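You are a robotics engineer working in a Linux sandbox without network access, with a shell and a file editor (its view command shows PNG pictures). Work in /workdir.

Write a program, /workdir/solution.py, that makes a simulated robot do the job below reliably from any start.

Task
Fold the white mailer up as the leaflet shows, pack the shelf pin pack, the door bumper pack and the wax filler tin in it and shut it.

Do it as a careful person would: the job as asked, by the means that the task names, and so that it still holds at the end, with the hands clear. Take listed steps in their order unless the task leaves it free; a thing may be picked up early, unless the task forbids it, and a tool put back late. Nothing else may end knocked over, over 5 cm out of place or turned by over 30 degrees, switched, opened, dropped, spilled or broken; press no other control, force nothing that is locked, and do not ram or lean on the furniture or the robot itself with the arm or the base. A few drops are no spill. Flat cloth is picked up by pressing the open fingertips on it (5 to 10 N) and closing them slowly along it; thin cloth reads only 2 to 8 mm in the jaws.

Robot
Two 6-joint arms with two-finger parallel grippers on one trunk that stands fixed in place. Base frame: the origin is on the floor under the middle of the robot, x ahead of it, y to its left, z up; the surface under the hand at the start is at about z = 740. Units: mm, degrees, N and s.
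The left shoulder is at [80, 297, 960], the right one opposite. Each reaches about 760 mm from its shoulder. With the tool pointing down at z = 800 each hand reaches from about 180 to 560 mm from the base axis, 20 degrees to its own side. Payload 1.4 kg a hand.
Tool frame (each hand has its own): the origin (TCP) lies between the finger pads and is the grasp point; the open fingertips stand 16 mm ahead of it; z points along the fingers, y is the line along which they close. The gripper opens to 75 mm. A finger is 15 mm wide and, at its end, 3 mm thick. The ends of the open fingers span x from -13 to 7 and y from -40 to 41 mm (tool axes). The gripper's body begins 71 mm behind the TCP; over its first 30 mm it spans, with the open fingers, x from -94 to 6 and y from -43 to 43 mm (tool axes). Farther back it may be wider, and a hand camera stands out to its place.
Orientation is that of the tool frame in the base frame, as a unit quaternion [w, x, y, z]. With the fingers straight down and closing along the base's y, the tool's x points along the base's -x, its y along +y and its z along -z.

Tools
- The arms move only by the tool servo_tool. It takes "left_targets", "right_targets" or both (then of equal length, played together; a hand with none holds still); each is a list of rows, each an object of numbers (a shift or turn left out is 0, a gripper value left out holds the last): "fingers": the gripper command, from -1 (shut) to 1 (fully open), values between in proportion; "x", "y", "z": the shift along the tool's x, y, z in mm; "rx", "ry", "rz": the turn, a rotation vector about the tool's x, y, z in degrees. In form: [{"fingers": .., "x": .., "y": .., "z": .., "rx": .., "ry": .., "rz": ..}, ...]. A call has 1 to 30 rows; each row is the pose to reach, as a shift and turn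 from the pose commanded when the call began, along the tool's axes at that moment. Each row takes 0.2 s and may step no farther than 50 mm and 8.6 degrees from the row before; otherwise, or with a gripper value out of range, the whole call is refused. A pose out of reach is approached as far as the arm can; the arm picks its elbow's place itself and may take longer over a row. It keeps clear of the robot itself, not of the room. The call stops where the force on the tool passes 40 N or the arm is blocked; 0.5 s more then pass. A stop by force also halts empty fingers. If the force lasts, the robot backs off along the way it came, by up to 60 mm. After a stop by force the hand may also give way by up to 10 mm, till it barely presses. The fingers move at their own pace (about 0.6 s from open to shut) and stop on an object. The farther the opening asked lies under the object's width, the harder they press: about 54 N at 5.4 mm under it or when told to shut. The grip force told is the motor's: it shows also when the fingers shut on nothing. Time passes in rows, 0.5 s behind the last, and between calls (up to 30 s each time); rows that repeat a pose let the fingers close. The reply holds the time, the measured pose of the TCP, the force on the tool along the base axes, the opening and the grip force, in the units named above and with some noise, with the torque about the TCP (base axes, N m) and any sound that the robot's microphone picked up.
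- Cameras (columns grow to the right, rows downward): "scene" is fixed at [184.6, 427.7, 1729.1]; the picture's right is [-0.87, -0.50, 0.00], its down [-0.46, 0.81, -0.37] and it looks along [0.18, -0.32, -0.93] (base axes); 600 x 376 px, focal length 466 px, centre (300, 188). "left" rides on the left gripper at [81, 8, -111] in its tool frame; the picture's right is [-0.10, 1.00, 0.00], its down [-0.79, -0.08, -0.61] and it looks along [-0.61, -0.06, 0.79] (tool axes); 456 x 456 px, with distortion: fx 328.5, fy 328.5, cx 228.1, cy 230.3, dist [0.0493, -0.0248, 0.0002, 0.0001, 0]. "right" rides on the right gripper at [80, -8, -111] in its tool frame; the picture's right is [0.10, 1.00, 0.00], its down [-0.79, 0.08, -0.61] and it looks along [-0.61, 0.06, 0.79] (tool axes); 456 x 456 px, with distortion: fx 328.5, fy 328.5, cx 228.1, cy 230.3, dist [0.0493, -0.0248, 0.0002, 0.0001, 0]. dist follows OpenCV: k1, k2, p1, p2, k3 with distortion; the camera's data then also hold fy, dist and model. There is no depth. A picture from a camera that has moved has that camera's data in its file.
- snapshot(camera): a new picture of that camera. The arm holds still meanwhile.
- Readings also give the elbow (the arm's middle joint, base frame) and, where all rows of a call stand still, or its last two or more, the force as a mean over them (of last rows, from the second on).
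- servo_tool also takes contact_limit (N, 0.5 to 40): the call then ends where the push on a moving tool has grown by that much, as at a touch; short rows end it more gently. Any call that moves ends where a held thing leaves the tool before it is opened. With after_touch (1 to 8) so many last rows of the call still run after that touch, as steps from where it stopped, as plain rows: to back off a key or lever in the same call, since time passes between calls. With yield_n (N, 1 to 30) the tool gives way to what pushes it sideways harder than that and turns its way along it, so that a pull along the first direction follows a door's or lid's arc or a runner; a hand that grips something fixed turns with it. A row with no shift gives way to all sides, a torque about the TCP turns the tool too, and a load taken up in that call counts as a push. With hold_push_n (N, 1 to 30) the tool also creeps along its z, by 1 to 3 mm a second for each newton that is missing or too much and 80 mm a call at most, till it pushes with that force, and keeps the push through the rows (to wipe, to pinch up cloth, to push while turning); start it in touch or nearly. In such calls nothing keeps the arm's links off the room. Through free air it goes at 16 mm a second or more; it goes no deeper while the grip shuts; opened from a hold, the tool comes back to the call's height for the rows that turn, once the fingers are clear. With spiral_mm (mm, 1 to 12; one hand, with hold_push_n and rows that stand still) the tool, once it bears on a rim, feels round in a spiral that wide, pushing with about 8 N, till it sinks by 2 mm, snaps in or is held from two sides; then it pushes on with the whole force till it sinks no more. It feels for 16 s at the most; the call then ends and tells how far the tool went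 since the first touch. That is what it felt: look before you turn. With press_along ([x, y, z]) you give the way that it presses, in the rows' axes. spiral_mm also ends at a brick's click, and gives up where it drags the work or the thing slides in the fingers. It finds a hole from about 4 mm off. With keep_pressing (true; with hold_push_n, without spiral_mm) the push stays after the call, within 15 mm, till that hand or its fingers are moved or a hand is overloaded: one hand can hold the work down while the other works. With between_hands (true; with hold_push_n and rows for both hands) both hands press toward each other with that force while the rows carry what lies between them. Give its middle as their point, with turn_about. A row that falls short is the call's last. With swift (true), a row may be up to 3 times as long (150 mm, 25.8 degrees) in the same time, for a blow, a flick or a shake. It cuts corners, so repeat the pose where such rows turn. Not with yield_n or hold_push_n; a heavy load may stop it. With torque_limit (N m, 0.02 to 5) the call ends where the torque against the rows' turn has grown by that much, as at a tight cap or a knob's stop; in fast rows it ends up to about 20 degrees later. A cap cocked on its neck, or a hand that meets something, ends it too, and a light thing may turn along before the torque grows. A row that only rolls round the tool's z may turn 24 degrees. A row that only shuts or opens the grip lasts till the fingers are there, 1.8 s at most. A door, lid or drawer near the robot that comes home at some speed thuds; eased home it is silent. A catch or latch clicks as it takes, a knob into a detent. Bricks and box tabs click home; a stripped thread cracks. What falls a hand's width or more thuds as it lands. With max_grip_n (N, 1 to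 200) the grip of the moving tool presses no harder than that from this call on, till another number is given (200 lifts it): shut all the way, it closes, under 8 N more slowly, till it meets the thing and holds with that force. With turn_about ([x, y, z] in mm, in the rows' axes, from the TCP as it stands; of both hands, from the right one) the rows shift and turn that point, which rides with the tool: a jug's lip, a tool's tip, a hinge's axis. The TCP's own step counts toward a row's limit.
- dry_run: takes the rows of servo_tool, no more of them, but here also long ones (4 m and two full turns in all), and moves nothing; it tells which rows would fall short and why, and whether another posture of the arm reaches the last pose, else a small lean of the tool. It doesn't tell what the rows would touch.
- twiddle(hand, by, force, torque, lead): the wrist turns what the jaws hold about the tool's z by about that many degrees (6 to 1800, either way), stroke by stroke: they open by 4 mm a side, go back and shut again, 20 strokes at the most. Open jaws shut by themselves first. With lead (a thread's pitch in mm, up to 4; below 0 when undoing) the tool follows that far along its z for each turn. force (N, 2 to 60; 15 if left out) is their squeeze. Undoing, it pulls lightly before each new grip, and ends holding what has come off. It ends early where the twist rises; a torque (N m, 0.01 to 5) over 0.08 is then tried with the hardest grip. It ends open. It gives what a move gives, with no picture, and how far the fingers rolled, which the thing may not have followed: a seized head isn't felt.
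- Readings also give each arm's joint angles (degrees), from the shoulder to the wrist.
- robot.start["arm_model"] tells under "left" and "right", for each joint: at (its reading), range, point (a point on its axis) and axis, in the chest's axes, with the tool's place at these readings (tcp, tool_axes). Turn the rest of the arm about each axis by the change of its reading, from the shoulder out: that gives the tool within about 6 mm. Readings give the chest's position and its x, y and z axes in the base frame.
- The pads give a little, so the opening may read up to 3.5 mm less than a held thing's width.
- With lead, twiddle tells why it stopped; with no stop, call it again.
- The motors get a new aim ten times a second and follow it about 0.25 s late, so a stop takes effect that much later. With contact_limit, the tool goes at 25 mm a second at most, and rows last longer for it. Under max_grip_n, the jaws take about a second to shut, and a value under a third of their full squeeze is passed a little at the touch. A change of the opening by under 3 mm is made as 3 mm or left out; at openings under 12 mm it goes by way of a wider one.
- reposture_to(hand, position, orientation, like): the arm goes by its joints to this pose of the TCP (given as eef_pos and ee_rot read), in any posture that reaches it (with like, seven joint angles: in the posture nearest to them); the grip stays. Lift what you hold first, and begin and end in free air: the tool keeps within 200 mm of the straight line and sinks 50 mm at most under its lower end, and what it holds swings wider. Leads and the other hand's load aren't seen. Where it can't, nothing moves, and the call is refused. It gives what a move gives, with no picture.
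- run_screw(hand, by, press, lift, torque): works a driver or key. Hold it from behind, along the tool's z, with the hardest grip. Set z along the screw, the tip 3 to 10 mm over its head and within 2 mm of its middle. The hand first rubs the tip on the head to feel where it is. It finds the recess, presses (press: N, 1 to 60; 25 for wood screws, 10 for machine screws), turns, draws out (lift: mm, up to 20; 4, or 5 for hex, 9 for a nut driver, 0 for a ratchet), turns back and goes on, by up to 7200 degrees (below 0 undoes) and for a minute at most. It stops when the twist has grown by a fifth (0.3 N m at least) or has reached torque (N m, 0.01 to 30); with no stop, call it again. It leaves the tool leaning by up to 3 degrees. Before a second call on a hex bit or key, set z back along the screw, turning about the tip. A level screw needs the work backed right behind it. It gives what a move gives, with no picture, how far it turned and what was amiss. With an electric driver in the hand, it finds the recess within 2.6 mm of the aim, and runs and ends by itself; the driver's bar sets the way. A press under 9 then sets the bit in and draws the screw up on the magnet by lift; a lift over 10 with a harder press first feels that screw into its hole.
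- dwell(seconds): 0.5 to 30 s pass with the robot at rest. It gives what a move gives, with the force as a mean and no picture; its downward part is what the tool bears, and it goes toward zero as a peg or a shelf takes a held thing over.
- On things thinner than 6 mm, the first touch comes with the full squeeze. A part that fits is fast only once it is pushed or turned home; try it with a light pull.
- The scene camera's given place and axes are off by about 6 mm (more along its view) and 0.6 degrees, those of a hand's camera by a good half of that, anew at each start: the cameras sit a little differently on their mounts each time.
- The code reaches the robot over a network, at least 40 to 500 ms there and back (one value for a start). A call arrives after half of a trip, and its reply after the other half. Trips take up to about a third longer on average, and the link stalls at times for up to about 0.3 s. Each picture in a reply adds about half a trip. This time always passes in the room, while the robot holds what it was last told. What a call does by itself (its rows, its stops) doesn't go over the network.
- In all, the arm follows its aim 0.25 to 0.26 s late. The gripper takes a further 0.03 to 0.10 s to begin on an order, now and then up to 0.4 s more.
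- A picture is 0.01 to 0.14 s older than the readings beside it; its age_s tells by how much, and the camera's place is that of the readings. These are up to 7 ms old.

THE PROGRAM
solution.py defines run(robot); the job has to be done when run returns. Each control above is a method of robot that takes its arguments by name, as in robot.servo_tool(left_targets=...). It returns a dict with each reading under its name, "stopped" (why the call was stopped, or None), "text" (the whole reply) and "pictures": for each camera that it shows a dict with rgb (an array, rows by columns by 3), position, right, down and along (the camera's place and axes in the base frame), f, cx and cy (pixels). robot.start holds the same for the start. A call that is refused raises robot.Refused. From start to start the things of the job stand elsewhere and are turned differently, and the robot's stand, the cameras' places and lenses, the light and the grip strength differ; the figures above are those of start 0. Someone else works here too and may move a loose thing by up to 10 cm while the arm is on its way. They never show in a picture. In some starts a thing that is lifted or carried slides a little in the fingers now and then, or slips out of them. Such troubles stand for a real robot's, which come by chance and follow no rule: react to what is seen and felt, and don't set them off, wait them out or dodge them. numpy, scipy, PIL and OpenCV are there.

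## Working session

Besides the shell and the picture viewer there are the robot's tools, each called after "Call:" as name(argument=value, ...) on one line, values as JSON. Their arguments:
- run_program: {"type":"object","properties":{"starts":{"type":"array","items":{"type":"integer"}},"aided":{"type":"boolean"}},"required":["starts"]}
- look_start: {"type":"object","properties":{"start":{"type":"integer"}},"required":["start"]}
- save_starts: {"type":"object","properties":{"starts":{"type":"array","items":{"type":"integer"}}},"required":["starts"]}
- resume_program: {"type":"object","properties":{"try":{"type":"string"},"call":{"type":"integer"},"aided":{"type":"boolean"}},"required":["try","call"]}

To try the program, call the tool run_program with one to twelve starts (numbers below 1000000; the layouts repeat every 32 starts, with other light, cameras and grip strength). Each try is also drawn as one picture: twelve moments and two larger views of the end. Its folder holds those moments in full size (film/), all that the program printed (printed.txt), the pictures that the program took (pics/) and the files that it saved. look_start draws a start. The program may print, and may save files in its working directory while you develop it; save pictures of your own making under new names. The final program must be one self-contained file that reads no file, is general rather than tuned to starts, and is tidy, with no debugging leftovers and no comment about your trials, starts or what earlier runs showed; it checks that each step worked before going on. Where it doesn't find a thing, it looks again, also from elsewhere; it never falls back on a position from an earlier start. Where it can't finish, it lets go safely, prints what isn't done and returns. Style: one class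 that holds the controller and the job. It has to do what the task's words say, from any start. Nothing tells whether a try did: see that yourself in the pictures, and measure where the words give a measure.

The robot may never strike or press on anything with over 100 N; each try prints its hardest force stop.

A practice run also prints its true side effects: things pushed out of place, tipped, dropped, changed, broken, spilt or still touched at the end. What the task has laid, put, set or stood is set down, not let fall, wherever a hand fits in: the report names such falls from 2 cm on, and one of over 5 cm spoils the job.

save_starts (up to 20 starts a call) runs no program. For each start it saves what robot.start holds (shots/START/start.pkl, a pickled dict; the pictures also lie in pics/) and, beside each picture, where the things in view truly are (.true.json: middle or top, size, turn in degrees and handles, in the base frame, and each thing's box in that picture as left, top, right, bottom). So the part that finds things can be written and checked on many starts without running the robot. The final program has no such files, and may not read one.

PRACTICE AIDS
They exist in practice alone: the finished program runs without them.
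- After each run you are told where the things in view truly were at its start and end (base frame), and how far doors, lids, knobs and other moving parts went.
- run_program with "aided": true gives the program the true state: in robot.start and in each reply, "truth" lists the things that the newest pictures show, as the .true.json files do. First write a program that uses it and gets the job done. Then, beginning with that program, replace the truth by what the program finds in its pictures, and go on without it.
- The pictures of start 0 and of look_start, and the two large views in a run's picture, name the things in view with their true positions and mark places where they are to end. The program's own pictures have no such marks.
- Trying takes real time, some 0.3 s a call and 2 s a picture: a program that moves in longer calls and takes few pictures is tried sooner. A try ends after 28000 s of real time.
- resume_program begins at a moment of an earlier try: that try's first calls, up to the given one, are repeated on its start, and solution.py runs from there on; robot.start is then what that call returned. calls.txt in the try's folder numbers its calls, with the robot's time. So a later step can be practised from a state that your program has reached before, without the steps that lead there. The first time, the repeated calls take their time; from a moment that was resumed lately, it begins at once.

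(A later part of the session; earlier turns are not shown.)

Call:
run_program(starts=[1024,1025,1026,1027,1028,1029,1030,1031,1032,1033,1034,1035])

```text
start 1024: the program ran to its end; ended at 1184 s after 634 calls; force stops 0; side effects: none; picture: runs/102_start1024/film.png
truly, at the start (base frame, mm): white mailer middle [386.0, 249.0, 741.0], turned -96.0 degrees; shelf pin pack middle [338.0, -136.0, 749.0], turned 88.0 degrees; white mailer inside top [390.0, 249.0, 743.0], turned -96.0 degrees; door bumper pack middle [306.0, 1.0, 748.0], turned -98.0 degrees; wax filler tin middle [428.0, -44.0, 749.0], turned 5.0 degrees; spin cap middle [270.0, -395.0, 755.0], turned 0.0 degrees; spin cap middle [270.0, -461.0, 755.0], turned 0.0 degrees; blue square tile middle [285.0, -300.0, 745.0], turned -90.0 degrees; yellow square tile middle [363.0, -300.0, 745.0], turned -90.0 degrees; white mailer front wall middle [293.0, 259.0, 741.0], turned to 0.0 degrees (shut 90.0, open 0.0); white mailer right front ear middle [281.0, 142.0, 741.0], turned to -0.0 degrees (shut 90.0, open 0.0); yellow square tile middle [441.0, -300.0, 745.0], turned -90.0 degrees; white mailer right outer wall middle [373.0, 124.0, 741.0], turned to 0.0 degrees (shut 90.0, open 0.0); setting board middle [455.0, -495.0, 766.0], turned -90.0 degrees; white mailer left front ear middle [306.0, 376.0, 741.0], turned to -0.0 degrees (shut 90.0, open 0.0); black liner middle [400.0, -230.0, 747.0], turned 0.0 degrees
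truly, at the end (base frame, mm): spin cap middle [270.0, -461.0, 755.0], turned 0.0 degrees; spin cap middle [270.0, -395.0, 755.0], turned 0.0 degrees; teal oblong tile middle [295.0, -685.0, 745.0], turned 0.0 degrees; blue square tile middle [285.0, -300.0, 745.0], turned -90.0 degrees; setting board middle [455.0, -495.0, 766.0], turned -90.0 degrees; yellow square tile middle [363.0, -300.0, 745.0], turned -90.0 degrees; white oblong tile middle [295.0, -763.0, 745.0], turned 0.0 degrees; white oblong tile middle [423.0, -685.0, 745.0], turned 0.0 degrees; yellow square tile middle [441.0, -300.0, 745.0], turned -90.0 degrees; black liner middle [400.0, -230.0, 747.0], turned 0.0 degrees; black liner middle [400.0, -185.0, 747.0], turned 0.0 degrees; blue square tile middle [519.0, -300.0, 745.0], turned -90.0 degrees
truly, parts that move: white mailer front wall turns from 90 (shut) to 0 (open) degrees: 0 at the start, 0 to 150.1 on the way, 89.4 at the end; white mailer right front ear turns from 90 (shut) to 0 (open) degrees: -0 at the start, -35.2 to 153.5 on the way, 89.6 at the end; white mailer right outer wall turns from 90 (shut) to 0 (open) degrees: 0 at the start, -1.7 to 90.4 on the way, 89.7 at the end; white mailer left front ear turns from 90 (shut) to 0 (open) degrees: -0 at the start, -35.2 to 153.5 on the way, 89.6 at the end; white mailer left outer wall turns from 90 (shut) to 0 (open) degrees: 0 at the start, -0.1 to 90.5 on the way, 89.7 at the end; white mailer left wall top turns from 90 (shut) to 0 (open) degrees: 0 at the start, -0.3 to 82.8 on the way, 79.3 at the end; white mailer left inner wall turns from 90 (shut) to 0 (open) degrees: 0 at the start, 0 to 136.4 on the way, 100 at the end; white mailer right wall top turns from 90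 (shut) to 0 (open) degrees: 0 at the start, -0.4 to 82.1 on the way, 78.5 at the end
The mailer is folded, packed and shut.

start 1025: the program ran to its end; ended at 1189 s after 631 calls; force stops 0; side effects: none; picture: runs/102_start1025/film.png
truly, at the start (base frame, mm): white mailer middle [377.0, 117.0, 741.0], turned -64.0 degrees; shelf pin pack middle [639.0, -49.0, 749.0], turned -152.0 degrees; white mailer inside top [381.0, 118.0, 743.0], turned -64.0 degrees; door bumper pack middle [555.0, -133.0, 748.0], turned 21.0 degrees; wax filler tin middle [351.0, -133.0, 749.0], turned 63.0 degrees; white mailer right front ear middle [346.0, -30.0, 741.0], turned to -0.0 degrees (shut 90.0, open 0.0); white mailer right wall top middle [448.0, -29.0, 741.0], turned to 0.0 degrees (shut 90.0, open 0.0); white mailer right inner wall middle [464.0, -61.0, 741.0], turned to 0.0 degrees (shut 90.0, open 0.0); white mailer right outer wall middle [433.0, 3.0, 741.0], turned to 0.0 degrees (shut 90.0, open 0.0); white mailer left front ear middle [243.0, 181.0, 741.0], turned to -0.0 degrees (shut 90.0, open 0.0); white mailer left outer wall middle [322.0, 230.0, 741.0], turned to 0.0 degrees (shut 90.0, open 0.0); white mailer front wall middle [293.0, 75.0, 741.0], turned to 0.0 degrees (shut 90.0, open 0.0); white mailer left wall top middle [306.0, 262.0, 741.0], turned to 0.0 degrees (shut 90.0, open 0.0); black liner middle [450.0, -235.0, 747.0], turned 0.0 degrees; white mailer left inner wall middle [291.0, 294.0, 741.0], turned to 0.0 degrees (shut 90.0, open 0.0); white mailer left back ear middle [409.0, 263.0, 741.0], turned to 0.0 degrees (shut 90.0, open 0.0)
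truly, at the end (base frame, mm): spin cap middle [320.0, -511.0, 755.0], turned 0.0 degrees; spin cap middle [320.0, -445.0, 755.0], turned 0.0 degrees; blue square tile middle [335.0, -350.0, 745.0], turned -90.0 degrees; yellow square tile middle [413.0, -350.0, 745.0], turned -90.0 degrees; teal oblong tile middle [345.0, -735.0, 745.0], turned 0.0 degrees; setting board middle [505.0, -545.0, 766.0], turned -90.0 degrees; black liner middle [450.0, -280.0, 747.0], turned 0.0 degrees; yellow square tile middle [491.0, -350.0, 745.0], turned -90.0 degrees; black liner middle [450.0, -235.0, 747.0], turned 0.0 degrees; white oblong tile middle [345.0, -813.0, 745.0], turned 0.0 degrees
truly, parts that move: white mailer right front ear turns from 90 (shut) to 0 (open) degrees: -0 at the start, -40.3 to 152.8 on the way, 89.6 at the end; white mailer right wall top turns from 90 (shut) to 0 (open) degrees: 0 at the start, -0.3 to 83.4 on the way, 80.4 at the end; white mailer right inner wall turns from 90 (shut) to 0 (open) degrees: 0 at the start, 0 to 139.7 on the way, 98.9 at the end; white mailer right outer wall turns from 90 (shut) to 0 (open) degrees: 0 at the start, -3.4 to 90.4 on the way, 89.7 at the end; white mailer left front ear turns from 90 (shut) to 0 (open) degrees: -0 at the start, -40.3 to 153.7 on the way, 89.6 at the end; white mailer left outer wall turns from 90 (shut) to 0 (open) degrees: 0 at the start, -0.1 to 90.4 on the way, 89.7 at the end; white mailer front wall turns from 90 (shut) to 0 (open) degrees: 0 at the start, 0 to 151.4 on the way, 89.2 at the end; white mailer left wall top turns from 90 (shut) to 0 (open) degrees: 0 at the start, -0.4 to 80.7 on the way, 77.7 at the end
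The mailer is folded, packed and shut.

start 1026: the program ran to its end; ended at 1302 s after 671 calls; force stops 0; side effects: none; picture: runs/102_start1026/film.png
truly, at the start (base frame, mm): white mailer middle [385.0, 131.0, 741.0], turned -88.0 degrees; shelf pin pack middle [647.0, -148.0, 749.0], turned -142.0 degrees; white mailer inside top [389.0, 132.0, 743.0], turned -88.0 degrees; door bumper pack middle [521.0, -132.0, 748.0], turned -54.0 degrees; wax filler tin middle [406.0, -170.0, 749.0], turned -44.0 degrees; white mailer front wall middle [291.0, 127.0, 741.0], turned to 0.0 degrees (shut 90.0, open 0.0); white mailer left outer wall middle [379.0, 257.0, 741.0], turned to 0.0 degrees (shut 90.0, open 0.0); white mailer left front ear middle [287.0, 245.0, 741.0], turned to -0.0 degrees (shut 90.0, open 0.0); black liner middle [450.0, -235.0, 747.0], turned 0.0 degrees; white mailer right inner wall middle [393.0, -66.0, 741.0], turned to 0.0 degrees (shut 90.0, open 0.0); white mailer left wall top middle [378.0, 293.0, 741.0], turned to 0.0 degrees (shut 90.0, open 0.0); white mailer back wall middle [479.0, 135.0, 741.0], turned to -0.0 degrees (shut 90.0, open 0.0); black liner middle [450.0, -280.0, 747.0], turned 0.0 degrees; white mailer left back ear middle [472.0, 253.0, 741.0], turned to 0.0 degrees (shut 90.0, open 0.0); white mailer right wall top middle [391.0, -30.0, 741.0], turned to 0.0 degrees (shut 90.0, open 0.0); white mailer left inner wall middle [376.0, 328.0, 741.0], turned to 0.0 degrees (shut 90.0, open 0.0)
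truly, at the end (base frame, mm): spin cap middle [320.0, -511.0, 755.0], turned 0.0 degrees; spin cap middle [320.0, -445.0, 755.0], turned 0.0 degrees; blue square tile middle [335.0, -350.0, 745.0], turned -90.0 degrees; yellow square tile middle [413.0, -350.0, 745.0], turned -90.0 degrees; teal oblong tile middle [345.0, -735.0, 745.0], turned 0.0 degrees; setting board middle [505.0, -545.0, 766.0], turned -90.0 degrees; yellow square tile middle [491.0, -350.0, 745.0], turned -90.0 degrees; black liner middle [450.0, -280.0, 747.0], turned 0.0 degrees; white oblong tile middle [345.0, -813.0, 745.0], turned 0.0 degrees; black liner middle [450.0, -235.0, 747.0], turned 0.0 degrees; white oblong tile middle [473.0, -735.0, 745.0], turned 0.0 degrees
truly, parts that move: white mailer front wall turns from 90 (shut) to 0 (open) degrees: 0 at the start, 0 to 150.8 on the way, 89.4 at the end; white mailer left outer wall turns from 90 (shut) to 0 (open) degrees: 0 at the start, -0.1 to 90.4 on the way, 89.6 at the end; white mailer left front ear turns from 90 (shut) to 0 (open) degrees: -0 at the start, -37.8 to 153.5 on the way, 89.5 at the end; white mailer right inner wall turns from 90 (shut) to 0 (open) degrees: 0 at the start, 0 to 138.5 on the way, 101.7 at the end; white mailer left wall top turns from 90 (shut) to 0 (open) degrees: 0 at the start, -0.4 to 84.5 on the way, 81.3 at the end; white mailer back wall turns from 90 (shut) to 0 (open) degrees: -0 at the start, -0.3 to 91.2 on the way, 90.7 at the end; white mailer left back ear turns from 90 (shut) to 0 (open) degrees: 0 at the start, 0 to 153.6 on the way, 89.5 at the end; white mailer right wall top turns from 90 (shut) to 0 (open) degrees: 0 at the start, -0.4 to 80.7 on the way, 77.6 at the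 end
The mailer is folded, packed and shut.

start 1027: the program ran to its end; ended at 1120 s after 603 calls; force stops 0; side effects: none; picture: runs/102_start1027/film.png
truly, at the start (base frame, mm): white mailer middle [333.0, 212.0, 741.0], turned -89.0 degrees; shelf pin pack middle [434.0, -118.0, 749.0], turned -75.0 degrees; white mailer inside top [337.0, 212.0, 743.0], turned -89.0 degrees; door bumper pack middle [235.0, -15.0, 748.0], turned 176.0 degrees; wax filler tin middle [268.0, -110.0, 749.0], turned -49.0 degrees; spin cap middle [270.0, -395.0, 755.0], turned 0.0 degrees; spin cap middle [270.0, -461.0, 755.0], turned 0.0 degrees; white mailer back wall middle [427.0, 213.0, 741.0], turned to -0.0 degrees (shut 90.0, open 0.0); white mailer front wall middle [239.0, 211.0, 741.0], turned to 0.0 degrees (shut 90.0, open 0.0); blue square tile middle [285.0, -300.0, 745.0], turned -90.0 degrees; white mailer right outer wall middle [334.0, 86.0, 741.0], turned to 0.0 degrees (shut 90.0, open 0.0); white mailer left outer wall middle [332.0, 338.0, 741.0], turned to 0.0 degrees (shut 90.0, open 0.0); yellow square tile middle [363.0, -300.0, 745.0], turned -90.0 degrees; white mailer right back ear middle [427.0, 96.0, 741.0], turned to 0.0 degrees (shut 90.0, open 0.0); white mailer left back ear middle [425.0, 330.0, 741.0], turned to 0.0 degrees (shut 90.0, open 0.0); white mailer right front ear middle [242.0, 94.0, 741.0], turned to -0.0 degrees (shut 90.0, open 0.0)
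truly, at the end (base frame, mm): spin cap middle [270.0, -461.0, 755.0], turned 0.0 degrees; spin cap middle [270.0, -395.0, 755.0], turned 0.0 degrees; blue square tile middle [285.0, -300.0, 745.0], turned -90.0 degrees; teal oblong tile middle [295.0, -685.0, 745.0], turned 0.0 degrees; yellow square tile middle [363.0, -300.0, 745.0], turned -90.0 degrees; setting board middle [455.0, -495.0, 766.0], turned -90.0 degrees; white oblong tile middle [295.0, -763.0, 745.0], turned 0.0 degrees; white oblong tile middle [423.0, -685.0, 745.0], turned 0.0 degrees; yellow square tile middle [441.0, -300.0, 745.0], turned -90.0 degrees; black liner middle [400.0, -230.0, 747.0], turned 0.0 degrees; black liner middle [400.0, -185.0, 747.0], turned 0.0 degrees; blue square tile middle [519.0, -300.0, 745.0], turned -90.0 degrees
truly, parts that move: white mailer back wall turns from 90 (shut) to 0 (open) degrees: -0 at the start, -0.4 to 91.2 on the way, 91.2 at the end; white mailer front wall turns from 90 (shut) to 0 (open) degrees: 0 at the start, 0 to 150.6 on the way, 89.2 at the end; white mailer right outer wall turns from 90 (shut) to 0 (open) degrees: 0 at the start, -2.5 to 90.5 on the way, 89.6 at the end; white mailer left outer wall turns from 90 (shut) to 0 (open) degrees: 0 at the start, -0.1 to 90.4 on the way, 89.7 at the end; white mailer right back ear turns from 90 (shut) to 0 (open) degrees: 0 at the start, 0 to 154.9 on the way, 89.6 at the end; white mailer left back ear turns from 90 (shut) to 0 (open) degrees: 0 at the start, 0 to 153.5 on the way, 89.6 at the end; white mailer right front ear turns from 90 (shut) to 0 (open) degrees: -0 at the start, -37.1 to 153.2 on the way, 89.5 at the end; white mailer left inner wall turns from 90 (shut) to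 0 (open) degrees: 0 at the start, 0 to 137.5 on the way, 101 at the end
The mailer is folded, packed and shut.

start 1028: the program ran to its end; ended at 1174 s after 685 calls; force stops 1, the hardest at 41 N; side effects: none; picture: runs/102_start1028/film.png
truly, at the start (base frame, mm): white mailer middle [451.0, 244.0, 741.0], turned -112.0 degrees; shelf pin pack middle [502.0, -16.0, 749.0], turned 177.0 degrees; white mailer inside top [454.0, 243.0, 743.0], turned -112.0 degrees; door bumper pack middle [634.0, -28.0, 748.0], turned -87.0 degrees; wax filler tin middle [381.0, -123.0, 749.0], turned 161.0 degrees; spin cap middle [370.0, -461.0, 755.0], turned 0.0 degrees; spin cap middle [370.0, -395.0, 755.0], turned 0.0 degrees; white mailer right front ear middle [321.0, 171.0, 741.0], turned to -0.0 degrees (shut 90.0, open 0.0); white mailer right outer wall middle [403.0, 128.0, 741.0], turned to 0.0 degrees (shut 90.0, open 0.0); white mailer front wall middle [364.0, 280.0, 741.0], turned to 0.0 degrees (shut 90.0, open 0.0); white mailer right wall top middle [390.0, 95.0, 741.0], turned to 0.0 degrees (shut 90.0, open 0.0); white mailer right inner wall middle [376.0, 62.0, 741.0], turned to 0.0 degrees (shut 90.0, open 0.0); blue square tile middle [385.0, -300.0, 745.0], turned -90.0 degrees; white mailer right back ear middle [492.0, 101.0, 741.0], turned to 0.0 degrees (shut 90.0, open 0.0); setting board middle [555.0, -495.0, 766.0], turned -90.0 degrees; yellow square tile middle [463.0, -300.0, 745.0], turned -90.0 degrees
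truly, at the end (base frame, mm): spin cap middle [370.0, -461.0, 755.0], turned 0.0 degrees; spin cap middle [370.0, -395.0, 755.0], turned 0.0 degrees; blue square tile middle [385.0, -300.0, 745.0], turned -90.0 degrees; teal oblong tile middle [395.0, -685.0, 745.0], turned 0.0 degrees; yellow square tile middle [463.0, -300.0, 745.0], turned -90.0 degrees; white oblong tile middle [395.0, -763.0, 745.0], turned 0.0 degrees; setting board middle [555.0, -495.0, 766.0], turned -90.0 degrees
truly, parts that move: white mailer right front ear turns from 90 (shut) to 0 (open) degrees: -0 at the start, -35.1 to 153.5 on the way, 89.5 at the end; white mailer right outer wall turns from 90 (shut) to 0 (open) degrees: 0 at the start, -5.9 to 90.5 on the way, 89.6 at the end; white mailer front wall turns from 90 (shut) to 0 (open) degrees: 0 at the start, 0 to 150.1 on the way, 89.2 at the end; white mailer right wall top turns from 90 (shut) to 0 (open) degrees: 0 at the start, -0.3 to 86 on the way, 83.6 at the end; white mailer right inner wall turns from 90 (shut) to 0 (open) degrees: 0 at the start, -0.1 to 140.3 on the way, 95.7 at the end; white mailer right back ear turns from 90 (shut) to 0 (open) degrees: 0 at the start, 0 to 154.8 on the way, 89.6 at the end; white mailer left front ear turns from 90 (shut) to 0 (open) degrees: -0 at the start, -35.1 to 153.2 on the way, 89.5 at the end; white mailer left outer wall turns from 90 (shut) to 0 (open) degrees: 0 at the start, -0.3 to 90.5 on the way, 89.6 at the end
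The mailer is folded, packed and shut.

start 1029: the program ran to its end; ended at 1336 s after 637 calls; force stops 0; side effects: none; picture: runs/102_start1029/film.png
truly, at the start (base frame, mm): white mailer middle [416.0, 228.0, 741.0], turned -142.0 degrees; shelf pin pack middle [336.0, -6.0, 749.0], turned -27.0 degrees; white mailer inside top [419.0, 225.0, 743.0], turned -142.0 degrees; door bumper pack middle [561.0, -108.0, 748.0], turned -174.0 degrees; wax filler tin middle [290.0, -115.0, 749.0], turned 19.0 degrees; white mailer right front ear middle [267.0, 230.0, 741.0], turned to -0.0 degrees (shut 90.0, open 0.0); white mailer front wall middle [359.0, 302.0, 741.0], turned to 0.0 degrees (shut 90.0, open 0.0); white mailer right outer wall middle [316.0, 151.0, 741.0], turned to 0.0 degrees (shut 90.0, open 0.0); white mailer right wall top middle [288.0, 129.0, 741.0], turned to 0.0 degrees (shut 90.0, open 0.0); white mailer right inner wall middle [260.0, 108.0, 741.0], turned to 0.0 degrees (shut 90.0, open 0.0); white mailer right back ear middle [380.0, 83.0, 741.0], turned to 0.0 degrees (shut 90.0, open 0.0); white mailer back wall middle [474.0, 153.0, 741.0], turned to -0.0 degrees (shut 90.0, open 0.0); white mailer left front ear middle [453.0, 373.0, 741.0], turned to -0.0 degrees (shut 90.0, open 0.0); white mailer left outer wall middle [516.0, 305.0, 741.0], turned to 0.0 degrees (shut 90.0, open 0.0); black liner middle [400.0, -185.0, 747.0], turned 0.0 degrees; white mailer right lid wing middle [446.0, 15.0, 741.0], turned to 0.0 degrees (shut 90.0, open 0.0)
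truly, at the end (base frame, mm): spin cap middle [270.0, -461.0, 755.0], turned 0.0 degrees; spin cap middle [270.0, -395.0, 755.0], turned 0.0 degrees; teal oblong tile middle [295.0, -685.0, 745.0], turned 0.0 degrees; blue square tile middle [285.0, -300.0, 745.0], turned -90.0 degrees; setting board middle [455.0, -495.0, 766.0], turned -90.0 degrees; yellow square tile middle [363.0, -300.0, 745.0], turned -90.0 degrees; white oblong tile middle [295.0, -763.0, 745.0], turned 0.0 degrees; white oblong tile middle [423.0, -685.0, 745.0], turned 0.0 degrees; yellow square tile middle [441.0, -300.0, 745.0], turned -90.0 degrees; black liner middle [400.0, -230.0, 747.0], turned 0.0 degrees; black liner middle [400.0, -185.0, 747.0], turned 0.0 degrees; blue square tile middle [519.0, -300.0, 745.0], turned -90.0 degrees
truly, parts that move: white mailer right front ear turns from 90 (shut) to 0 (open) degrees: -0 at the start, -42 to 153.6 on the way, 89.6 at the end; white mailer front wall turns from 90 (shut) to 0 (open) degrees: 0 at the start, 0 to 151.8 on the way, 89.3 at the end; white mailer right outer wall turns from 90 (shut) to 0 (open) degrees: 0 at the start, -1.9 to 90.4 on the way, 89.7 at the end; white mailer right wall top turns from 90 (shut) to 0 (open) degrees: 0 at the start, -0.4 to 81.2 on the way, 78.4 at the end; white mailer right inner wall turns from 90 (shut) to 0 (open) degrees: 0 at the start, 0 to 138.9 on the way, 100.8 at the end; white mailer right back ear turns from 90 (shut) to 0 (open) degrees: 0 at the start, 0 to 154.2 on the way, 89.6 at the end; white mailer back wall turns from 90 (shut) to 0 (open) degrees: -0 at the start, -0.4 to 91.2 on the way, 91 at the end; white mailer left front ear turns from 90 (shut) to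 0 (open) degrees: -0 at the start, -42 to 153.2 on the way, 89.6 at the end
The mailer is folded, packed and shut.

start 1030: the program ran to its end; ended at 1137 s after 645 calls; force stops 0; side effects: none; picture: runs/102_start1030/film.png
truly, at the start (base frame, mm): white mailer middle [397.0, 219.0, 741.0], turned -47.0 degrees; shelf pin pack middle [405.0, -57.0, 749.0], turned -119.0 degrees; white mailer inside top [400.0, 222.0, 743.0], turned -47.0 degrees; door bumper pack middle [619.0, -42.0, 748.0], turned 63.0 degrees; wax filler tin middle [307.0, -12.0, 749.0], turned -162.0 degrees; setting board middle [455.0, -495.0, 766.0], turned -90.0 degrees; spin cap middle [270.0, -395.0, 755.0], turned 0.0 degrees; yellow square tile middle [363.0, -300.0, 745.0], turned -90.0 degrees; yellow square tile middle [441.0, -300.0, 745.0], turned -90.0 degrees; blue square tile middle [285.0, -300.0, 745.0], turned -90.0 degrees; white mailer left front ear middle [249.0, 242.0, 741.0], turned to -0.0 degrees (shut 90.0, open 0.0); white mailer front wall middle [329.0, 155.0, 741.0], turned to 0.0 degrees (shut 90.0, open 0.0); blue square tile middle [519.0, -300.0, 745.0], turned -90.0 degrees; black liner middle [400.0, -230.0, 747.0], turned 0.0 degrees; white mailer left outer wall middle [311.0, 311.0, 741.0], turned to 0.0 degrees (shut 90.0, open 0.0); white oblong tile middle [423.0, -685.0, 745.0], turned 0.0 degrees
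truly, at the end (base frame, mm): spin cap middle [270.0, -461.0, 755.0], turned 0.0 degrees; spin cap middle [270.0, -395.0, 755.0], turned 0.0 degrees; blue square tile middle [285.0, -300.0, 745.0], turned -90.0 degrees; teal oblong tile middle [295.0, -685.0, 745.0], turned 0.0 degrees; yellow square tile middle [363.0, -300.0, 745.0], turned -90.0 degrees; setting board middle [455.0, -495.0, 766.0], turned -90.0 degrees; white oblong tile middle [295.0, -763.0, 745.0], turned 0.0 degrees; white oblong tile middle [423.0, -685.0, 745.0], turned 0.0 degrees; yellow square tile middle [441.0, -300.0, 745.0], turned -90.0 degrees; black liner middle [400.0, -230.0, 747.0], turned 0.0 degrees; black liner middle [400.0, -185.0, 747.0], turned 0.0 degrees; blue square tile middle [519.0, -300.0, 745.0], turned -90.0 degrees
truly, parts that move: white mailer left front ear turns from 90 (shut) to 0 (open) degrees: -0 at the start, -37.9 to 153.1 on the way, 89.6 at the end; white mailer front wall turns from 90 (shut) to 0 (open) degrees: 0 at the start, 0 to 150.8 on the way, 89.2 at the end; white mailer left outer wall turns from 90 (shut) to 0 (open) degrees: 0 at the start, -0.1 to 90.4 on the way, 89.6 at the end; white mailer left inner wall turns from 90 (shut) to 0 (open) degrees: 0 at the start, 0 to 138.5 on the way, 99.2 at the end; white mailer left wall top turns from 90 (shut) to 0 (open) degrees: 0 at the start, -0.3 to 83 on the way, 80.1 at the end; white mailer left back ear turns from 90 (shut) to 0 (open) degrees: 0 at the start, 0 to 153.5 on the way, 89.5 at the end; white mailer left lid wing turns from 90 (shut) to 0 (open) degrees: 0 at the start, -0.7 to 150.4 on the way, 89.2 at the end; white mailer back wall turns from 90 (shut) to 0 (open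) degrees: -0 at the start, -0.4 to 91.2 on the way, 91.2 at the end
The mailer is folded, packed and shut.

start 1031: the program ran to its end; ended at 1592 s after 918 calls; force stops 0; side effects: none; picture: runs/102_start1031/film.png
truly, at the start (base frame, mm): white mailer middle [521.0, 139.0, 741.0], turned 40.0 degrees; shelf pin pack middle [424.0, -130.0, 749.0], turned 85.0 degrees; white mailer inside top [518.0, 142.0, 743.0], turned 40.0 degrees; door bumper pack middle [589.0, -86.0, 748.0], turned -136.0 degrees; wax filler tin middle [267.0, -66.0, 749.0], turned 30.0 degrees; white mailer left back ear middle [371.0, 135.0, 741.0], turned to 0.0 degrees (shut 90.0, open 0.0); white mailer left lid wing middle [319.0, 215.0, 741.0], turned to 0.0 degrees (shut 90.0, open 0.0); white mailer back wall middle [461.0, 211.0, 741.0], turned to -0.0 degrees (shut 90.0, open 0.0); white mailer lid middle [402.0, 282.0, 741.0], turned to -0.0 degrees (shut 90.0, open 0.0); white mailer left inner wall middle [369.0, 13.0, 741.0], turned to 0.0 degrees (shut 90.0, open 0.0); white mailer left outer wall middle [423.0, 58.0, 741.0], turned to 0.0 degrees (shut 90.0, open 0.0); white mailer left wall top middle [396.0, 36.0, 741.0], turned to 0.0 degrees (shut 90.0, open 0.0); black liner middle [450.0, -185.0, 747.0], turned 0.0 degrees; black liner middle [450.0, -230.0, 747.0], turned 0.0 degrees; white mailer tuck flap middle [345.0, 351.0, 741.0], turned to -0.0 degrees (shut 90.0, open 0.0); white mailer left front ear middle [489.0, -8.0, 741.0], turned to -0.0 degrees (shut 90.0, open 0.0)
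truly, at the end (base frame, mm): white mailer middle [390.0, 127.0, 741.0], turned -90.0 degrees; shelf pin pack middle [398.0, 174.0, 752.0], turned 90.0 degrees; white mailer inside top [394.0, 127.0, 743.0], turned -90.0 degrees; door bumper pack middle [536.0, -149.0, 748.0], turned -100.0 degrees; wax filler tin middle [267.0, -66.0, 749.0], turned 30.0 degrees; spin cap middle [320.0, -461.0, 755.0], turned 0.0 degrees; spin cap middle [320.0, -395.0, 755.0], turned 0.0 degrees; blue square tile middle [335.0, -300.0, 745.0], turned -90.0 degrees; teal oblong tile middle [345.0, -685.0, 745.0], turned 0.0 degrees; yellow square tile middle [413.0, -300.0, 745.0], turned -90.0 degrees; white oblong tile middle [345.0, -763.0, 745.0], turned 0.0 degrees; setting board middle [505.0, -495.0, 766.0], turned -90.0 degrees; white oblong tile middle [473.0, -685.0, 745.0], turned 0.0 degrees; yellow square tile middle [491.0, -300.0, 745.0], turned -90.0 degrees; black liner middle [450.0, -230.0, 747.0], turned 0.0 degrees
truly, parts that move: white mailer left back ear turns from 90 (shut) to 0 (open) degrees: 0 at the start, 0 to 153.6 on the way, 89.6 at the end; white mailer left lid wing turns from 90 (shut) to 0 (open) degrees: 0 at the start, 0 to 0.5 on the way, 0.4 at the end; white mailer back wall turns from 90 (shut) to 0 (open) degrees: -0 at the start, -0.4 to 90.9 on the way, 89.1 at the end; white mailer lid turns from 90 (shut) to 0 (open) degrees: -0 at the start, -1.7 to 0.4 on the way, -1 at the end; white mailer left inner wall turns from 90 (shut) to 0 (open) degrees: 0 at the start, 0 to 135.8 on the way, 99.4 at the end; white mailer left outer wall turns from 90 (shut) to 0 (open) degrees: 0 at the start, -0.2 to 90.4 on the way, 89.7 at the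 end; white mailer left wall top turns from 90 (shut) to 0 (open) degrees: 0 at the start, -0.4 to 81.1 on the way, 79.9 at the end; white mailer tuck flap turns from 90 (shut) to 0 (open) degrees: -0 at the start, -0 to -0 on the way, 0 at the end
Gave up: the door bumper pack does not get into the mailer. Not done: pack the things, fold the lid's wings in, crease the tuck, shut the lid.

start 1032: the program ran to its end; ended at 1243 s after 678 calls; force stops 0; side effects: none; picture: runs/102_start1032/film.png
truly, at the start (base frame, mm): white mailer middle [546.0, 96.0, 741.0], turned 24.0 degrees; shelf pin pack middle [578.0, -115.0, 749.0], turned 97.0 degrees; white mailer inside top [544.0, 100.0, 743.0], turned 24.0 degrees; door bumper pack middle [357.0, -129.0, 748.0], turned -51.0 degrees; wax filler tin middle [366.0, -211.0, 749.0], turned -95.0 degrees; white mailer left inner wall middle [365.0, 17.0, 741.0], turned to 0.0 degrees (shut 90.0, open 0.0); white mailer left wall top middle [398.0, 31.0, 741.0], turned to 0.0 degrees (shut 90.0, open 0.0); white mailer left back ear middle [401.0, 134.0, 741.0], turned to 0.0 degrees (shut 90.0, open 0.0); white mailer left outer wall middle [431.0, 46.0, 741.0], turned to 0.0 degrees (shut 90.0, open 0.0); white mailer left lid wing middle [374.0, 225.0, 741.0], turned to 0.0 degrees (shut 90.0, open 0.0); black liner middle [500.0, -285.0, 747.0], turned 0.0 degrees; white mailer left front ear middle [475.0, -36.0, 741.0], turned to -0.0 degrees (shut 90.0, open 0.0); black liner middle [500.0, -330.0, 747.0], turned 0.0 degrees; white mailer back wall middle [508.0, 182.0, 741.0], turned to -0.0 degrees (shut 90.0, open 0.0); blue square tile middle [385.0, -400.0, 745.0], turned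 -90.0 degrees; white mailer lid middle [471.0, 267.0, 741.0], turned to -0.0 degrees (shut 90.0, open 0.0)
truly, at the end (base frame, mm): spin cap middle [370.0, -495.0, 755.0], turned 0.0 degrees; spin cap middle [370.0, -561.0, 755.0], turned 0.0 degrees; blue square tile middle [385.0, -400.0, 745.0], turned -90.0 degrees; yellow square tile middle [463.0, -400.0, 745.0], turned -90.0 degrees; black liner middle [500.0, -330.0, 747.0], turned 0.0 degrees; teal oblong tile middle [395.0, -785.0, 745.0], turned 0.0 degrees; yellow square tile middle [541.0, -400.0, 745.0], turned -90.0 degrees; black liner middle [500.0, -285.0, 747.0], turned 0.0 degrees; setting board middle [555.0, -595.0, 766.0], turned -90.0 degrees
truly, parts that move: white mailer left inner wall turns from 90 (shut) to 0 (open) degrees: 0 at the start, 0 to 139 on the way, 100.2 at the end; white mailer left wall top turns from 90 (shut) to 0 (open) degrees: 0 at the start, -0.5 to 81.8 on the way, 79 at the end; white mailer left back ear turns from 90 (shut) to 0 (open) degrees: 0 at the start, 0 to 153.5 on the way, 89.6 at the end; white mailer left outer wall turns from 90 (shut) to 0 (open) degrees: 0 at the start, -0.1 to 90.5 on the way, 89.7 at the end; white mailer left lid wing turns from 90 (shut) to 0 (open) degrees: 0 at the start, 0 to 151.2 on the way, 89.7 at the end; white mailer left front ear turns from 90 (shut) to 0 (open) degrees: -0 at the start, -43.2 to 153.7 on the way, 89.6 at the end; white mailer back wall turns from 90 (shut) to 0 (open) degrees: -0 at the start, -0.4 to 91.6 on the way, 90.7 at the end; white mailer lid turns from 90 (shut) to 0 (open) degrees: -0 at the start, -5.2 to 91.5 on the way, 84.3 at the end
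The mailer is folded, packed and shut.

start 1033: the program ran to its end; ended at 1239 s after 653 calls; force stops 0; side effects: none; picture: runs/102_start1033/film.png
truly, at the start (base frame, mm): white mailer middle [476.0, 113.0, 741.0], turned -71.0 degrees; shelf pin pack middle [548.0, -201.0, 749.0], turned -153.0 degrees; white mailer inside top [480.0, 115.0, 743.0], turned -71.0 degrees; door bumper pack middle [669.0, -42.0, 748.0], turned -179.0 degrees; wax filler tin middle [645.0, -194.0, 749.0], turned -119.0 degrees; white mailer left front ear middle [350.0, 194.0, 741.0], turned to -0.0 degrees (shut 90.0, open 0.0); white mailer front wall middle [387.0, 83.0, 741.0], turned to 0.0 degrees (shut 90.0, open 0.0); white mailer left outer wall middle [435.0, 233.0, 741.0], turned to 0.0 degrees (shut 90.0, open 0.0); white mailer left wall top middle [423.0, 267.0, 741.0], turned to 0.0 degrees (shut 90.0, open 0.0); white mailer left inner wall middle [412.0, 300.0, 741.0], turned to 0.0 degrees (shut 90.0, open 0.0); white mailer left back ear middle [525.0, 255.0, 741.0], turned to 0.0 degrees (shut 90.0, open 0.0); spin cap middle [420.0, -495.0, 755.0], turned 0.0 degrees; white mailer right front ear middle [426.0, -28.0, 741.0], turned to -0.0 degrees (shut 90.0, open 0.0); white mailer back wall middle [565.0, 144.0, 741.0], turned to -0.0 degrees (shut 90.0, open 0.0); spin cap middle [420.0, -561.0, 755.0], turned 0.0 degrees; blue square tile middle [435.0, -400.0, 745.0], turned -90.0 degrees
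truly, at the end (base frame, mm): spin cap middle [420.0, -495.0, 755.0], turned 0.0 degrees; spin cap middle [420.0, -561.0, 755.0], turned 0.0 degrees; blue square tile middle [435.0, -400.0, 745.0], turned -90.0 degrees; yellow square tile middle [513.0, -400.0, 745.0], turned -90.0 degrees
truly, parts that move: white mailer left front ear turns from 90 (shut) to 0 (open) degrees: -0 at the start, -40.7 to 153.4 on the way, 89.6 at the end; white mailer front wall turns from 90 (shut) to 0 (open) degrees: 0 at the start, 0 to 151.5 on the way, 89.4 at the end; white mailer left outer wall turns from 90 (shut) to 0 (open) degrees: 0 at the start, -2.1 to 90.5 on the way, 89.7 at the end; white mailer left wall top turns from 90 (shut) to 0 (open) degrees: 0 at the start, 0 to 80.2 on the way, 77.1 at the end; white mailer left inner wall turns from 90 (shut) to 0 (open) degrees: 0 at the start, 0 to 137.5 on the way, 102.1 at the end; white mailer left back ear turns from 90 (shut) to 0 (open) degrees: 0 at the start, 0 to 153.6 on the way, 89.6 at the end; white mailer right front ear turns from 90 (shut) to 0 (open) degrees: -0 at the start, -40.7 to 153 on the way, 89.6 at the end; white mailer back wall turns from 90 (shut) to 0 (open) degrees: -0 at the start, -0.4 to 91.2 on the way, 90.7 at the end
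The mailer is folded, packed and shut.

start 1034: the program ran to its end; ended at 1071 s after 615 calls; force stops 2, the hardest at 40 N; side effects: none; picture: runs/102_start1034/film.png
truly, at the start (base frame, mm): white mailer middle [398.0, 58.0, 741.0], turned -95.0 degrees; shelf pin pack middle [619.0, -182.0, 749.0], turned 78.0 degrees; white mailer inside top [402.0, 58.0, 743.0], turned -95.0 degrees; door bumper pack middle [500.0, -169.0, 748.0], turned 114.0 degrees; wax filler tin middle [375.0, -257.0, 749.0], turned -29.0 degrees; white mailer right inner wall middle [380.0, -138.0, 741.0], turned to 0.0 degrees (shut 90.0, open 0.0); white mailer right wall top middle [384.0, -103.0, 741.0], turned to 0.0 degrees (shut 90.0, open 0.0); white mailer right outer wall middle [387.0, -67.0, 741.0], turned to 0.0 degrees (shut 90.0, open 0.0); white mailer right front ear middle [295.0, -50.0, 741.0], turned to -0.0 degrees (shut 90.0, open 0.0); white mailer front wall middle [305.0, 67.0, 741.0], turned to 0.0 degrees (shut 90.0, open 0.0); white mailer right back ear middle [480.0, -67.0, 741.0], turned to 0.0 degrees (shut 90.0, open 0.0); black liner middle [500.0, -335.0, 747.0], turned 0.0 degrees; white mailer left front ear middle [317.0, 184.0, 741.0], turned to -0.0 degrees (shut 90.0, open 0.0); black liner middle [500.0, -380.0, 747.0], turned 0.0 degrees; white mailer left outer wall middle [410.0, 184.0, 741.0], turned to 0.0 degrees (shut 90.0, open 0.0); white mailer left wall top middle [413.0, 219.0, 741.0], turned to 0.0 degrees (shut 90.0, open 0.0)
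truly, at the end (base frame, mm): spin cap middle [370.0, -545.0, 755.0], turned 0.0 degrees; blue square tile middle [385.0, -450.0, 745.0], turned -90.0 degrees; spin cap middle [370.0, -611.0, 755.0], turned 0.0 degrees; yellow square tile middle [463.0, -450.0, 745.0], turned -90.0 degrees; black liner middle [500.0, -380.0, 747.0], turned 0.0 degrees; black liner middle [500.0, -335.0, 747.0], turned 0.0 degrees; yellow square tile middle [541.0, -450.0, 745.0], turned -90.0 degrees
truly, parts that move: white mailer right inner wall turns from 90 (shut) to 0 (open) degrees: 0 at the start, 0 to 138.1 on the way, 100.3 at the end; white mailer right wall top turns from 90 (shut) to 0 (open) degrees: 0 at the start, -0.3 to 82.6 on the way, 78.9 at the end; white mailer right outer wall turns from 90 (shut) to 0 (open) degrees: 0 at the start, -4.4 to 90.4 on the way, 89.7 at the end; white mailer right front ear turns from 90 (shut) to 0 (open) degrees: -0 at the start, -39.8 to 153.3 on the way, 89.6 at the end; white mailer front wall turns from 90 (shut) to 0 (open) degrees: 0 at the start, 0 to 151.3 on the way, 89.4 at the end; white mailer right back ear turns from 90 (shut) to 0 (open) degrees: 0 at the start, 0 to 155.3 on the way, 89.6 at the end; white mailer left front ear turns from 90 (shut) to 0 (open) degrees: -0 at the start, -39.8 to 153.5 on the way, 89.6 at the end; white mailer left outer wall turns from 90 (shut) to 0 (open) degrees: 0 at the start, -0.1 to 90.4 on the way, 89.7 at the end
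The mailer is folded, packed and shut.

start 1035: the program ran to its end; ended at 1239 s after 588 calls; force stops 0; side effects: none; picture: runs/102_start1035/film.png
truly, at the start (base frame, mm): white mailer middle [381.0, 138.0, 741.0], turned -106.0 degrees; shelf pin pack middle [522.0, -171.0, 749.0], turned 137.0 degrees; white mailer inside top [385.0, 137.0, 743.0], turned -106.0 degrees; door bumper pack middle [425.0, -126.0, 748.0], turned 149.0 degrees; wax filler tin middle [296.0, -186.0, 749.0], turned -93.0 degrees; spin cap middle [270.0, -495.0, 755.0], turned 0.0 degrees; spin cap middle [270.0, -561.0, 755.0], turned 0.0 degrees; white mailer front wall middle [291.0, 163.0, 741.0], turned to 0.0 degrees (shut 90.0, open 0.0); white mailer right front ear middle [260.0, 50.0, 741.0], turned to -0.0 degrees (shut 90.0, open 0.0); white mailer right outer wall middle [347.0, 17.0, 741.0], turned to 0.0 degrees (shut 90.0, open 0.0); blue square tile middle [285.0, -400.0, 745.0], turned -90.0 degrees; yellow square tile middle [363.0, -400.0, 745.0], turned -90.0 degrees; white mailer right wall top middle [337.0, -18.0, 741.0], turned to 0.0 degrees (shut 90.0, open 0.0); setting board middle [455.0, -595.0, 766.0], turned -90.0 degrees; white mailer back wall middle [472.0, 113.0, 741.0], turned to -0.0 degrees (shut 90.0, open 0.0); white mailer right back ear middle [439.0, 0.0, 741.0], turned to 0.0 degrees (shut 90.0, open 0.0)
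truly, at the end (base frame, mm): spin cap middle [270.0, -495.0, 755.0], turned 0.0 degrees; spin cap middle [270.0, -561.0, 755.0], turned 0.0 degrees; blue square tile middle [285.0, -400.0, 745.0], turned -90.0 degrees; yellow square tile middle [363.0, -400.0, 745.0], turned -90.0 degrees; black liner middle [400.0, -330.0, 747.0], turned 0.0 degrees; yellow square tile middle [441.0, -400.0, 745.0], turned -90.0 degrees; setting board middle [455.0, -595.0, 766.0], turned -90.0 degrees; black liner middle [400.0, -285.0, 747.0], turned 0.0 degrees; teal oblong tile middle [295.0, -785.0, 745.0], turned 0.0 degrees; blue square tile middle [519.0, -400.0, 745.0], turned -90.0 degrees; white oblong tile middle [423.0, -785.0, 745.0], turned 0.0 degrees; white oblong tile middle [295.0, -863.0, 745.0], turned 0.0 degrees
truly, parts that move: white mailer front wall turns from 90 (shut) to 0 (open) degrees: 0 at the start, 0 to 149.4 on the way, 89.2 at the end; white mailer right front ear turns from 90 (shut) to 0 (open) degrees: -0 at the start, -32 to 153.2 on the way, 89.5 at the end; white mailer right outer wall turns from 90 (shut) to 0 (open) degrees: 0 at the start, -3.9 to 90.5 on the way, 89.6 at the end; white mailer right wall top turns from 90 (shut) to 0 (open) degrees: 0 at the start, -0.3 to 85.1 on the way, 82.5 at the end; white mailer back wall turns from 90 (shut) to 0 (open) degrees: -0 at the start, -0.4 to 91.2 on the way, 91.2 at the end; white mailer right back ear turns from 90 (shut) to 0 (open) degrees: 0 at the start, 0 to 154.3 on the way, 89.6 at the end; white mailer left front ear turns from 90 (shut) to 0 (open) degrees: -0 at the start, -32 to 153 on the way, 89.6 at the end; white mailer left inner wall turns from 90 (shut) to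 0 (open) degrees: 0 at the start, 0 to 139.1 on the way, 101.8 at the end
The mailer is folded, packed and shut.
```

```bash
cd /workdir; cat endpic.py; ls runs/102_start1032 runs/102_start1032/film; ls runs/102_start1032/pics | tail -8; tail -32 runs/102_start1032/calls.txt | awk '{printf "%s:%s:%s ",$1,$2,$4}'
```

```text
# endpic.py RUN : last film frames of all starts, cropped round the box
import sys,glob,cv2,numpy as np
ims=[]
for d in sorted(glob.glob(f'/workdir/runs/{sys.argv[1]}_start*')):
    im=cv2.imread(sorted(glob.glob(d+'/film/*'))[-1])[40:340,170:520].copy()
    cv2.putText(im,d.split('start')[1],(3,16),0,.6,(0,255,255),2); ims.append(im)
ims+=[0*ims[0]]*(-len(ims)%4)
cv2.imwrite('/workdir/v/a.png',np.vstack([np.hstack(ims[i:i+4]) for i in range(0,len(ims),4)]))
runs/102_start1032:
calls.txt
film
film.png
pics
printed.txt
solution.py

runs/102_start1032/film:
00_0s.png
01_190s.png
02_449s.png
03_567s.png
04_738s.png
05_884s.png
06_1031s.png
07_1072s.png
08_1095s.png
09_1138s.png
10_1193s.png
11_1243s.png
705_scene.json
705_scene.png
706_left.json
706_left.png
710_scene.json
710_scene.png
711_right.json
711_right.png
647:1166.0:servo_tool 648:1167.8:servo_tool 649:1178.3:dwell 650:1179.7:servo_tool 651:1182.2:servo_tool 652:1182.2:snapshot 653:1182.4:snapshot 654:1186.6:servo_tool 655:1189.1:servo_tool 656:1193.1:servo_tool 657:1193.3:snapshot 658:1193.5:snapshot 659:1197.3:servo_tool 660:1198.7:servo_tool 661:1204.7:servo_tool 662:1204.8:snapshot 663:1205.0:snapshot 664:1208.2:servo_tool 665:1209.8:servo_tool 666:1211.6:servo_tool 667:1222.2:dwell 668:1223.6:servo_tool 669:1226.0:servo_tool 670:1226.1:snapshot 671:1226.3:snapshot 672:1230.5:servo_tool 673:1233.1:servo_tool 674:1237.1:servo_tool 675:1237.2:snapshot 676:1237.4:snapshot 677:1241.1:servo_tool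 678:1242.5:servo_tool 
```

```bash
cd /workdir && cat src/e_pack.py
```

```text
    # ---------------------------------------------------------------- packing

    @staticmethod
    def clasp(x, y, way, lean, tilt=0):
        """Tool pose that holds a thing on the table at (x, y) and leans to the heading `way`."""
        return flat(x, y, way) @ shift(z=5 + abs(tilt) * 0.4) @ rx(tilt) @ shift(-lean / 6) @ tool(0, lean)

    def gate(self):
        """A pose beside the box from which the right hand gets both into it and round its lid."""
        return shift(z=110) @ self.clasp(385, -150, 195, 30)

    def fits(self, T, rise=55, margin=8):
        """Whether the right hand gets from the gate down to a pose without touching the mailer."""
        (low, room), (high, more) = self.reach(R, T), self.reach(R, shift(z=rise) @ T)
        return (min(room, more) > margin - 5 and headroom(T) > 18 and clearance({**self.q, R: low}) > margin
                and not self.touches(R, [low, *np.linspace(high, self.reach(R, self.gate())[0], 8)], margin))

    def crowds(self, name, points):
        """Whether another thing lies at one of these points."""
        others = [np.float32(outline_of(key, yaw) + (x, y)) for key, (x, y, yaw) in self.things.items() if key != name]
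        return any(room_at(p, [other]) < 5 for p in points for other in others)

    def hemmed(self, name, x, y, way):
        """Whether another thing is in the way of the fingers that take this one."""
        aside = np.outer((1, -1), SIZES[name][0] / 2 + np.array([6, 16])).flat
        return self.crowds(name, apply(flat(x, y, way), cuboid((-12, 0, 10), aside, [0])))

    def clasps(self, name, *spot):
        """The (heading, lean) with which the right hand can take a thing where it lies or at a spot, the easiest first."""
        x, y, yaw = spot + tuple(self.things[name][len(spot):])
        home = heading([60 - x, -300 - y])
        ways = home + np.arange(-80, 81, 20) if name == TIN else (yaw + 90, yaw - 90)
        options = [(way, lean) for way in ways if not self.hemmed(name, x, y, way)
                   for lean in range(0, 37, 6) if self.fits(self.clasp(x, y, way, lean))]
        return sorted(options, key=lambda option: abs(wrap(option[0] - home)) + abs(option[1] - 27))

    def holds(self, name):
        return abs(self.opening(R) - SIZES[name][0]) < 8

    def retire(self, *moved):
        """Takes the empty right hand back to the gate and looks for the things that may have moved."""
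        self.load = None
        self.move(R, self.gate(), gap=75, by_joints=True, step=42, swing=8)
        if moved:
            self.find(*moved)

    def hover(self, name, T, gap, height, leeway):
        """Takes the right hand to a pose over a thing and measures the thing's place from there;
        tells whether it is about where it was, else retires."""
        def go():
            if not gap:
                self.grip(R, 20)
            self.travel({R: T}, {R: gap}, height)

        def stayed():
            return norm(np.subtract(self.things[name], before)[:2]) < leeway

        before = self.things[name]
        go()
        if self.sight(name, [self.shoot(R)], before[:2], 60) and stayed():
            return True
        self.retire(name)                               # it has been moved, or the fingers hide it
        if stayed():
            go()
        return stayed()

    def pick(self, name, way, lean):
        """Takes a thing from the table to the gate; tells whether it arrived."""
        turned = self.things[name][2]
        if not self.hover(name, shift(z=55) @ self.clasp(*self.things[name][:2], way, lean), 75, 55, 15):
            return False
        x, y, yaw = self.things[name]
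        T = self.clasp(x, y, way + (wrap(2 * (yaw - turned)) / 2 if name != TIN else 0), lean)
        if not self.fits(T, margin=0):
            return self.retire()
        self.move(R, shift(z=24) @ T, gap=SIZES[name][0] + 24)
        self.settle(R)
        self.move(R, T, step=8, wait=1)
        if apply(self.actual(R), TIP)[2] > apply(T, TIP)[2] + 7:        # a finger has landed on something
            self.note('landed', R)
            self.move(R, shift(z=55) @ T)
            return self.retire(*self.things)
        self.grip(R, 18)
        self.note('gripped', R)
        if self.holds(name):
            self.load = (name, T)
        else:
            self.fingers(R, 75, 3)
        self.move(R, shift(z=55) @ T, step=15)
        if self.holds(name):
            self.move(R, self.gate(), by_joints=True, step=24)
        return self.holds(name) or self.retire(name)

    def put(self, name, T, height):
        """Sets the held thing down from a height; tells whether it was still held then."""
        self.move(R, shift(z=height) @ T, by_joints=True, step=24)
        self.settle(R)
        if not self.holds(name):
            return False
        self.move(R, shift(z=10) @ T, step=14)
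        self.move(R, T, step=4, wait=1)
        self.note('down', R)
        held, self.load = self.holds(name), None
        self.fingers(R, SIZES[name][0] + 9, 3)
        self.move(R, shift(z=height) @ T, step=18)
        return held

    def free_spot(self, name, outlines, lean):
        """The nearest place right of the mailer where a thing is out of the way and in easy reach. It
        is set down there with the hand at some lean or, with none, slid there."""
        start, shoulder = np.array(self.things[name][:2]), np.array([60, -300])
        others = [other[:2] for key, other in self.things.items() if key != name]

        def merit(p):
            room = [norm(p - np.array(other)) - 35 for other in others]
            room += [norm(np.linspace(start, p, 12) - other).min() - 10 for other in others if lean is None]
            return min(*room, room_at(p, outlines), 55) - norm(p - start) / 100 - max(0, norm(p - shoulder) - 470) / 6

        spots = product(np.arange(max(self.near + 45, 260), 570, 10.0), np.arange(self.right, -30, 10.0))
        for stray, spot in product((0,) if lean else (12, 0), sorted(spots, key=merit, reverse=True)):
            way, around = heading(shoulder - spot), spot + stray * np.array([(0, 1), (1, 0), (0, -1), (-1, 0)])
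            if (not self.hemmed(name, *spot, way) and all(self.fits(self.clasp(*spot, way, k)) for k in (24, 30, lean or 24))
                    and (lean or all(self.clasps(name, *p) for p in around))):
                return spot
        self.things[name] = self.things.pop(name)       # the others go first and make room
        raise Trouble(f'there is no room for the {name}')

    def draw(self, name, spot):
        """Pulls a thing toward a spot with the shut fingers, hooked over its far edge if they reach it."""
        start, (width, length, height) = np.array(self.things[name][:2]), SIZES[name]
        way, home = spot - start, heading((60, -300) - start)
        slant = 0 if name == TIN else heading(way) - self.things[name][2]
        edge = 0.5 / max(abs(cos(slant)) / width, abs(sin(slant)) / length)
        poses = (shift(*start - beyond * unit(way), TABLE + height - under) @ tool(home + aside + roll, lean, home + aside)
                 for beyond, under in ((edge + 7, 4), (edge - 8, 0), (0, 0), (-10, 0))
                 for lean in (20, 32, 44, 52, 58, 63, 5, -15) for aside in (0, 20, 40) for roll in (0, 85, -85))
        T = next((T for T in poses if not self.crowds(name, [apply(T, TIP)])
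                  and all(self.fits(shift(*way * k / 5) @ T, 22) for k in range(6))), None)
        if T is None:
            raise Trouble(f'the {name} lies out of reach')
        if self.hover(name, shift(z=22) @ T, 0, height + 22, 10):
            self.move(R, T, step=5)
            self.press(R, 4)
            self.note('hooked', R)
            self.move(R, shift(*way) @ T, force=(*2.6 * unit(way), -4), step=12, wait=1)
            self.note('drawn', R)
            self.relax(R)
            self.move(R, shift(*-6 * unit(way), 45) @ self.aim(R))
            self.retire(*self.things)

    def fetch(self, name, outlines):
        """Brings a thing to a spot clear of some outlines, turned for an easy grip, or else the
        thing that hems it in; tells the spot."""
        x, y, yaw = self.things[name]
        if name != TIN and self.hemmed(name, x, y, yaw + 90):
            nearest = sorted(self.things, key=lambda other: norm(np.subtract(self.things[other][:2], (x, y))))[1]
            name = nearest if self.clasps(nearest) else name
        options = self.clasps(name)
        spot = self.free_spot(name, outlines, max(options[0][1], 12) if options else None)
        self.note(f'fetch {name} to {spot} by {options[:1]}')
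        if not options:
            self.draw(name, spot)
        elif self.pick(name, *options[0]):
            self.put(name, self.clasp(*spot, heading([60 - spot[0], -300 - spot[1]]), max(options[0][1], 12)), 55)
            self.retire(name)
        return spot

    def inside(self, name):
        return (abs(apply(inv(self.box), (*self.things[name][:2], 0))[:2]) < (85, 60)).all()

    def pack(self, name):
        x, y, way, (least, most), tilt = BERTHS[name]
        for _ in range(10):
            options = [option for option in self.clasps(name) if least - 6 <= option[1] <= most + 6]
            if not options:
                self.fetch(name, self.footprint(self.box))
                continue
            grasp = min(options, key=lambda option: abs(option[1] - np.clip(option[1], least, most)))
            self.note(f'{name} {grasp}')
            if self.pick(name, *grasp):
                self.look()
                T = shift(z=3.5) @ self.clasp(*apply(self.box, (x, y, 0))[:2], unflat(self.box)[2] + way,
                                              np.clip(grasp[1], least, most), tilt)
                beside = shift(-25, -150, 95) @ T
                self.move(R, beside, by_joints=True, step=24)
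                done = self.put(name, T, 95)
                seen = self.sight(name, [self.shoot(R)], apply(T, TIP)[:2], 40)
                self.move(R, beside)
                if done or (seen and self.inside(name)):
                    self.retire()
                    return self.things.pop(name)
                self.retire(name)
            if self.inside(name):                       # it has slipped from the fingers into the box
                return self.things.pop(name)
        raise Trouble(f'the {name} does not get into the mailer')

    def step_pack(self):
        self.travel({R: self.gate()}, {R: 75})
        self.look(R)
        self.find(*self.things)
        for name in list(self.things):
            self.pack(name)
            self.report()
```

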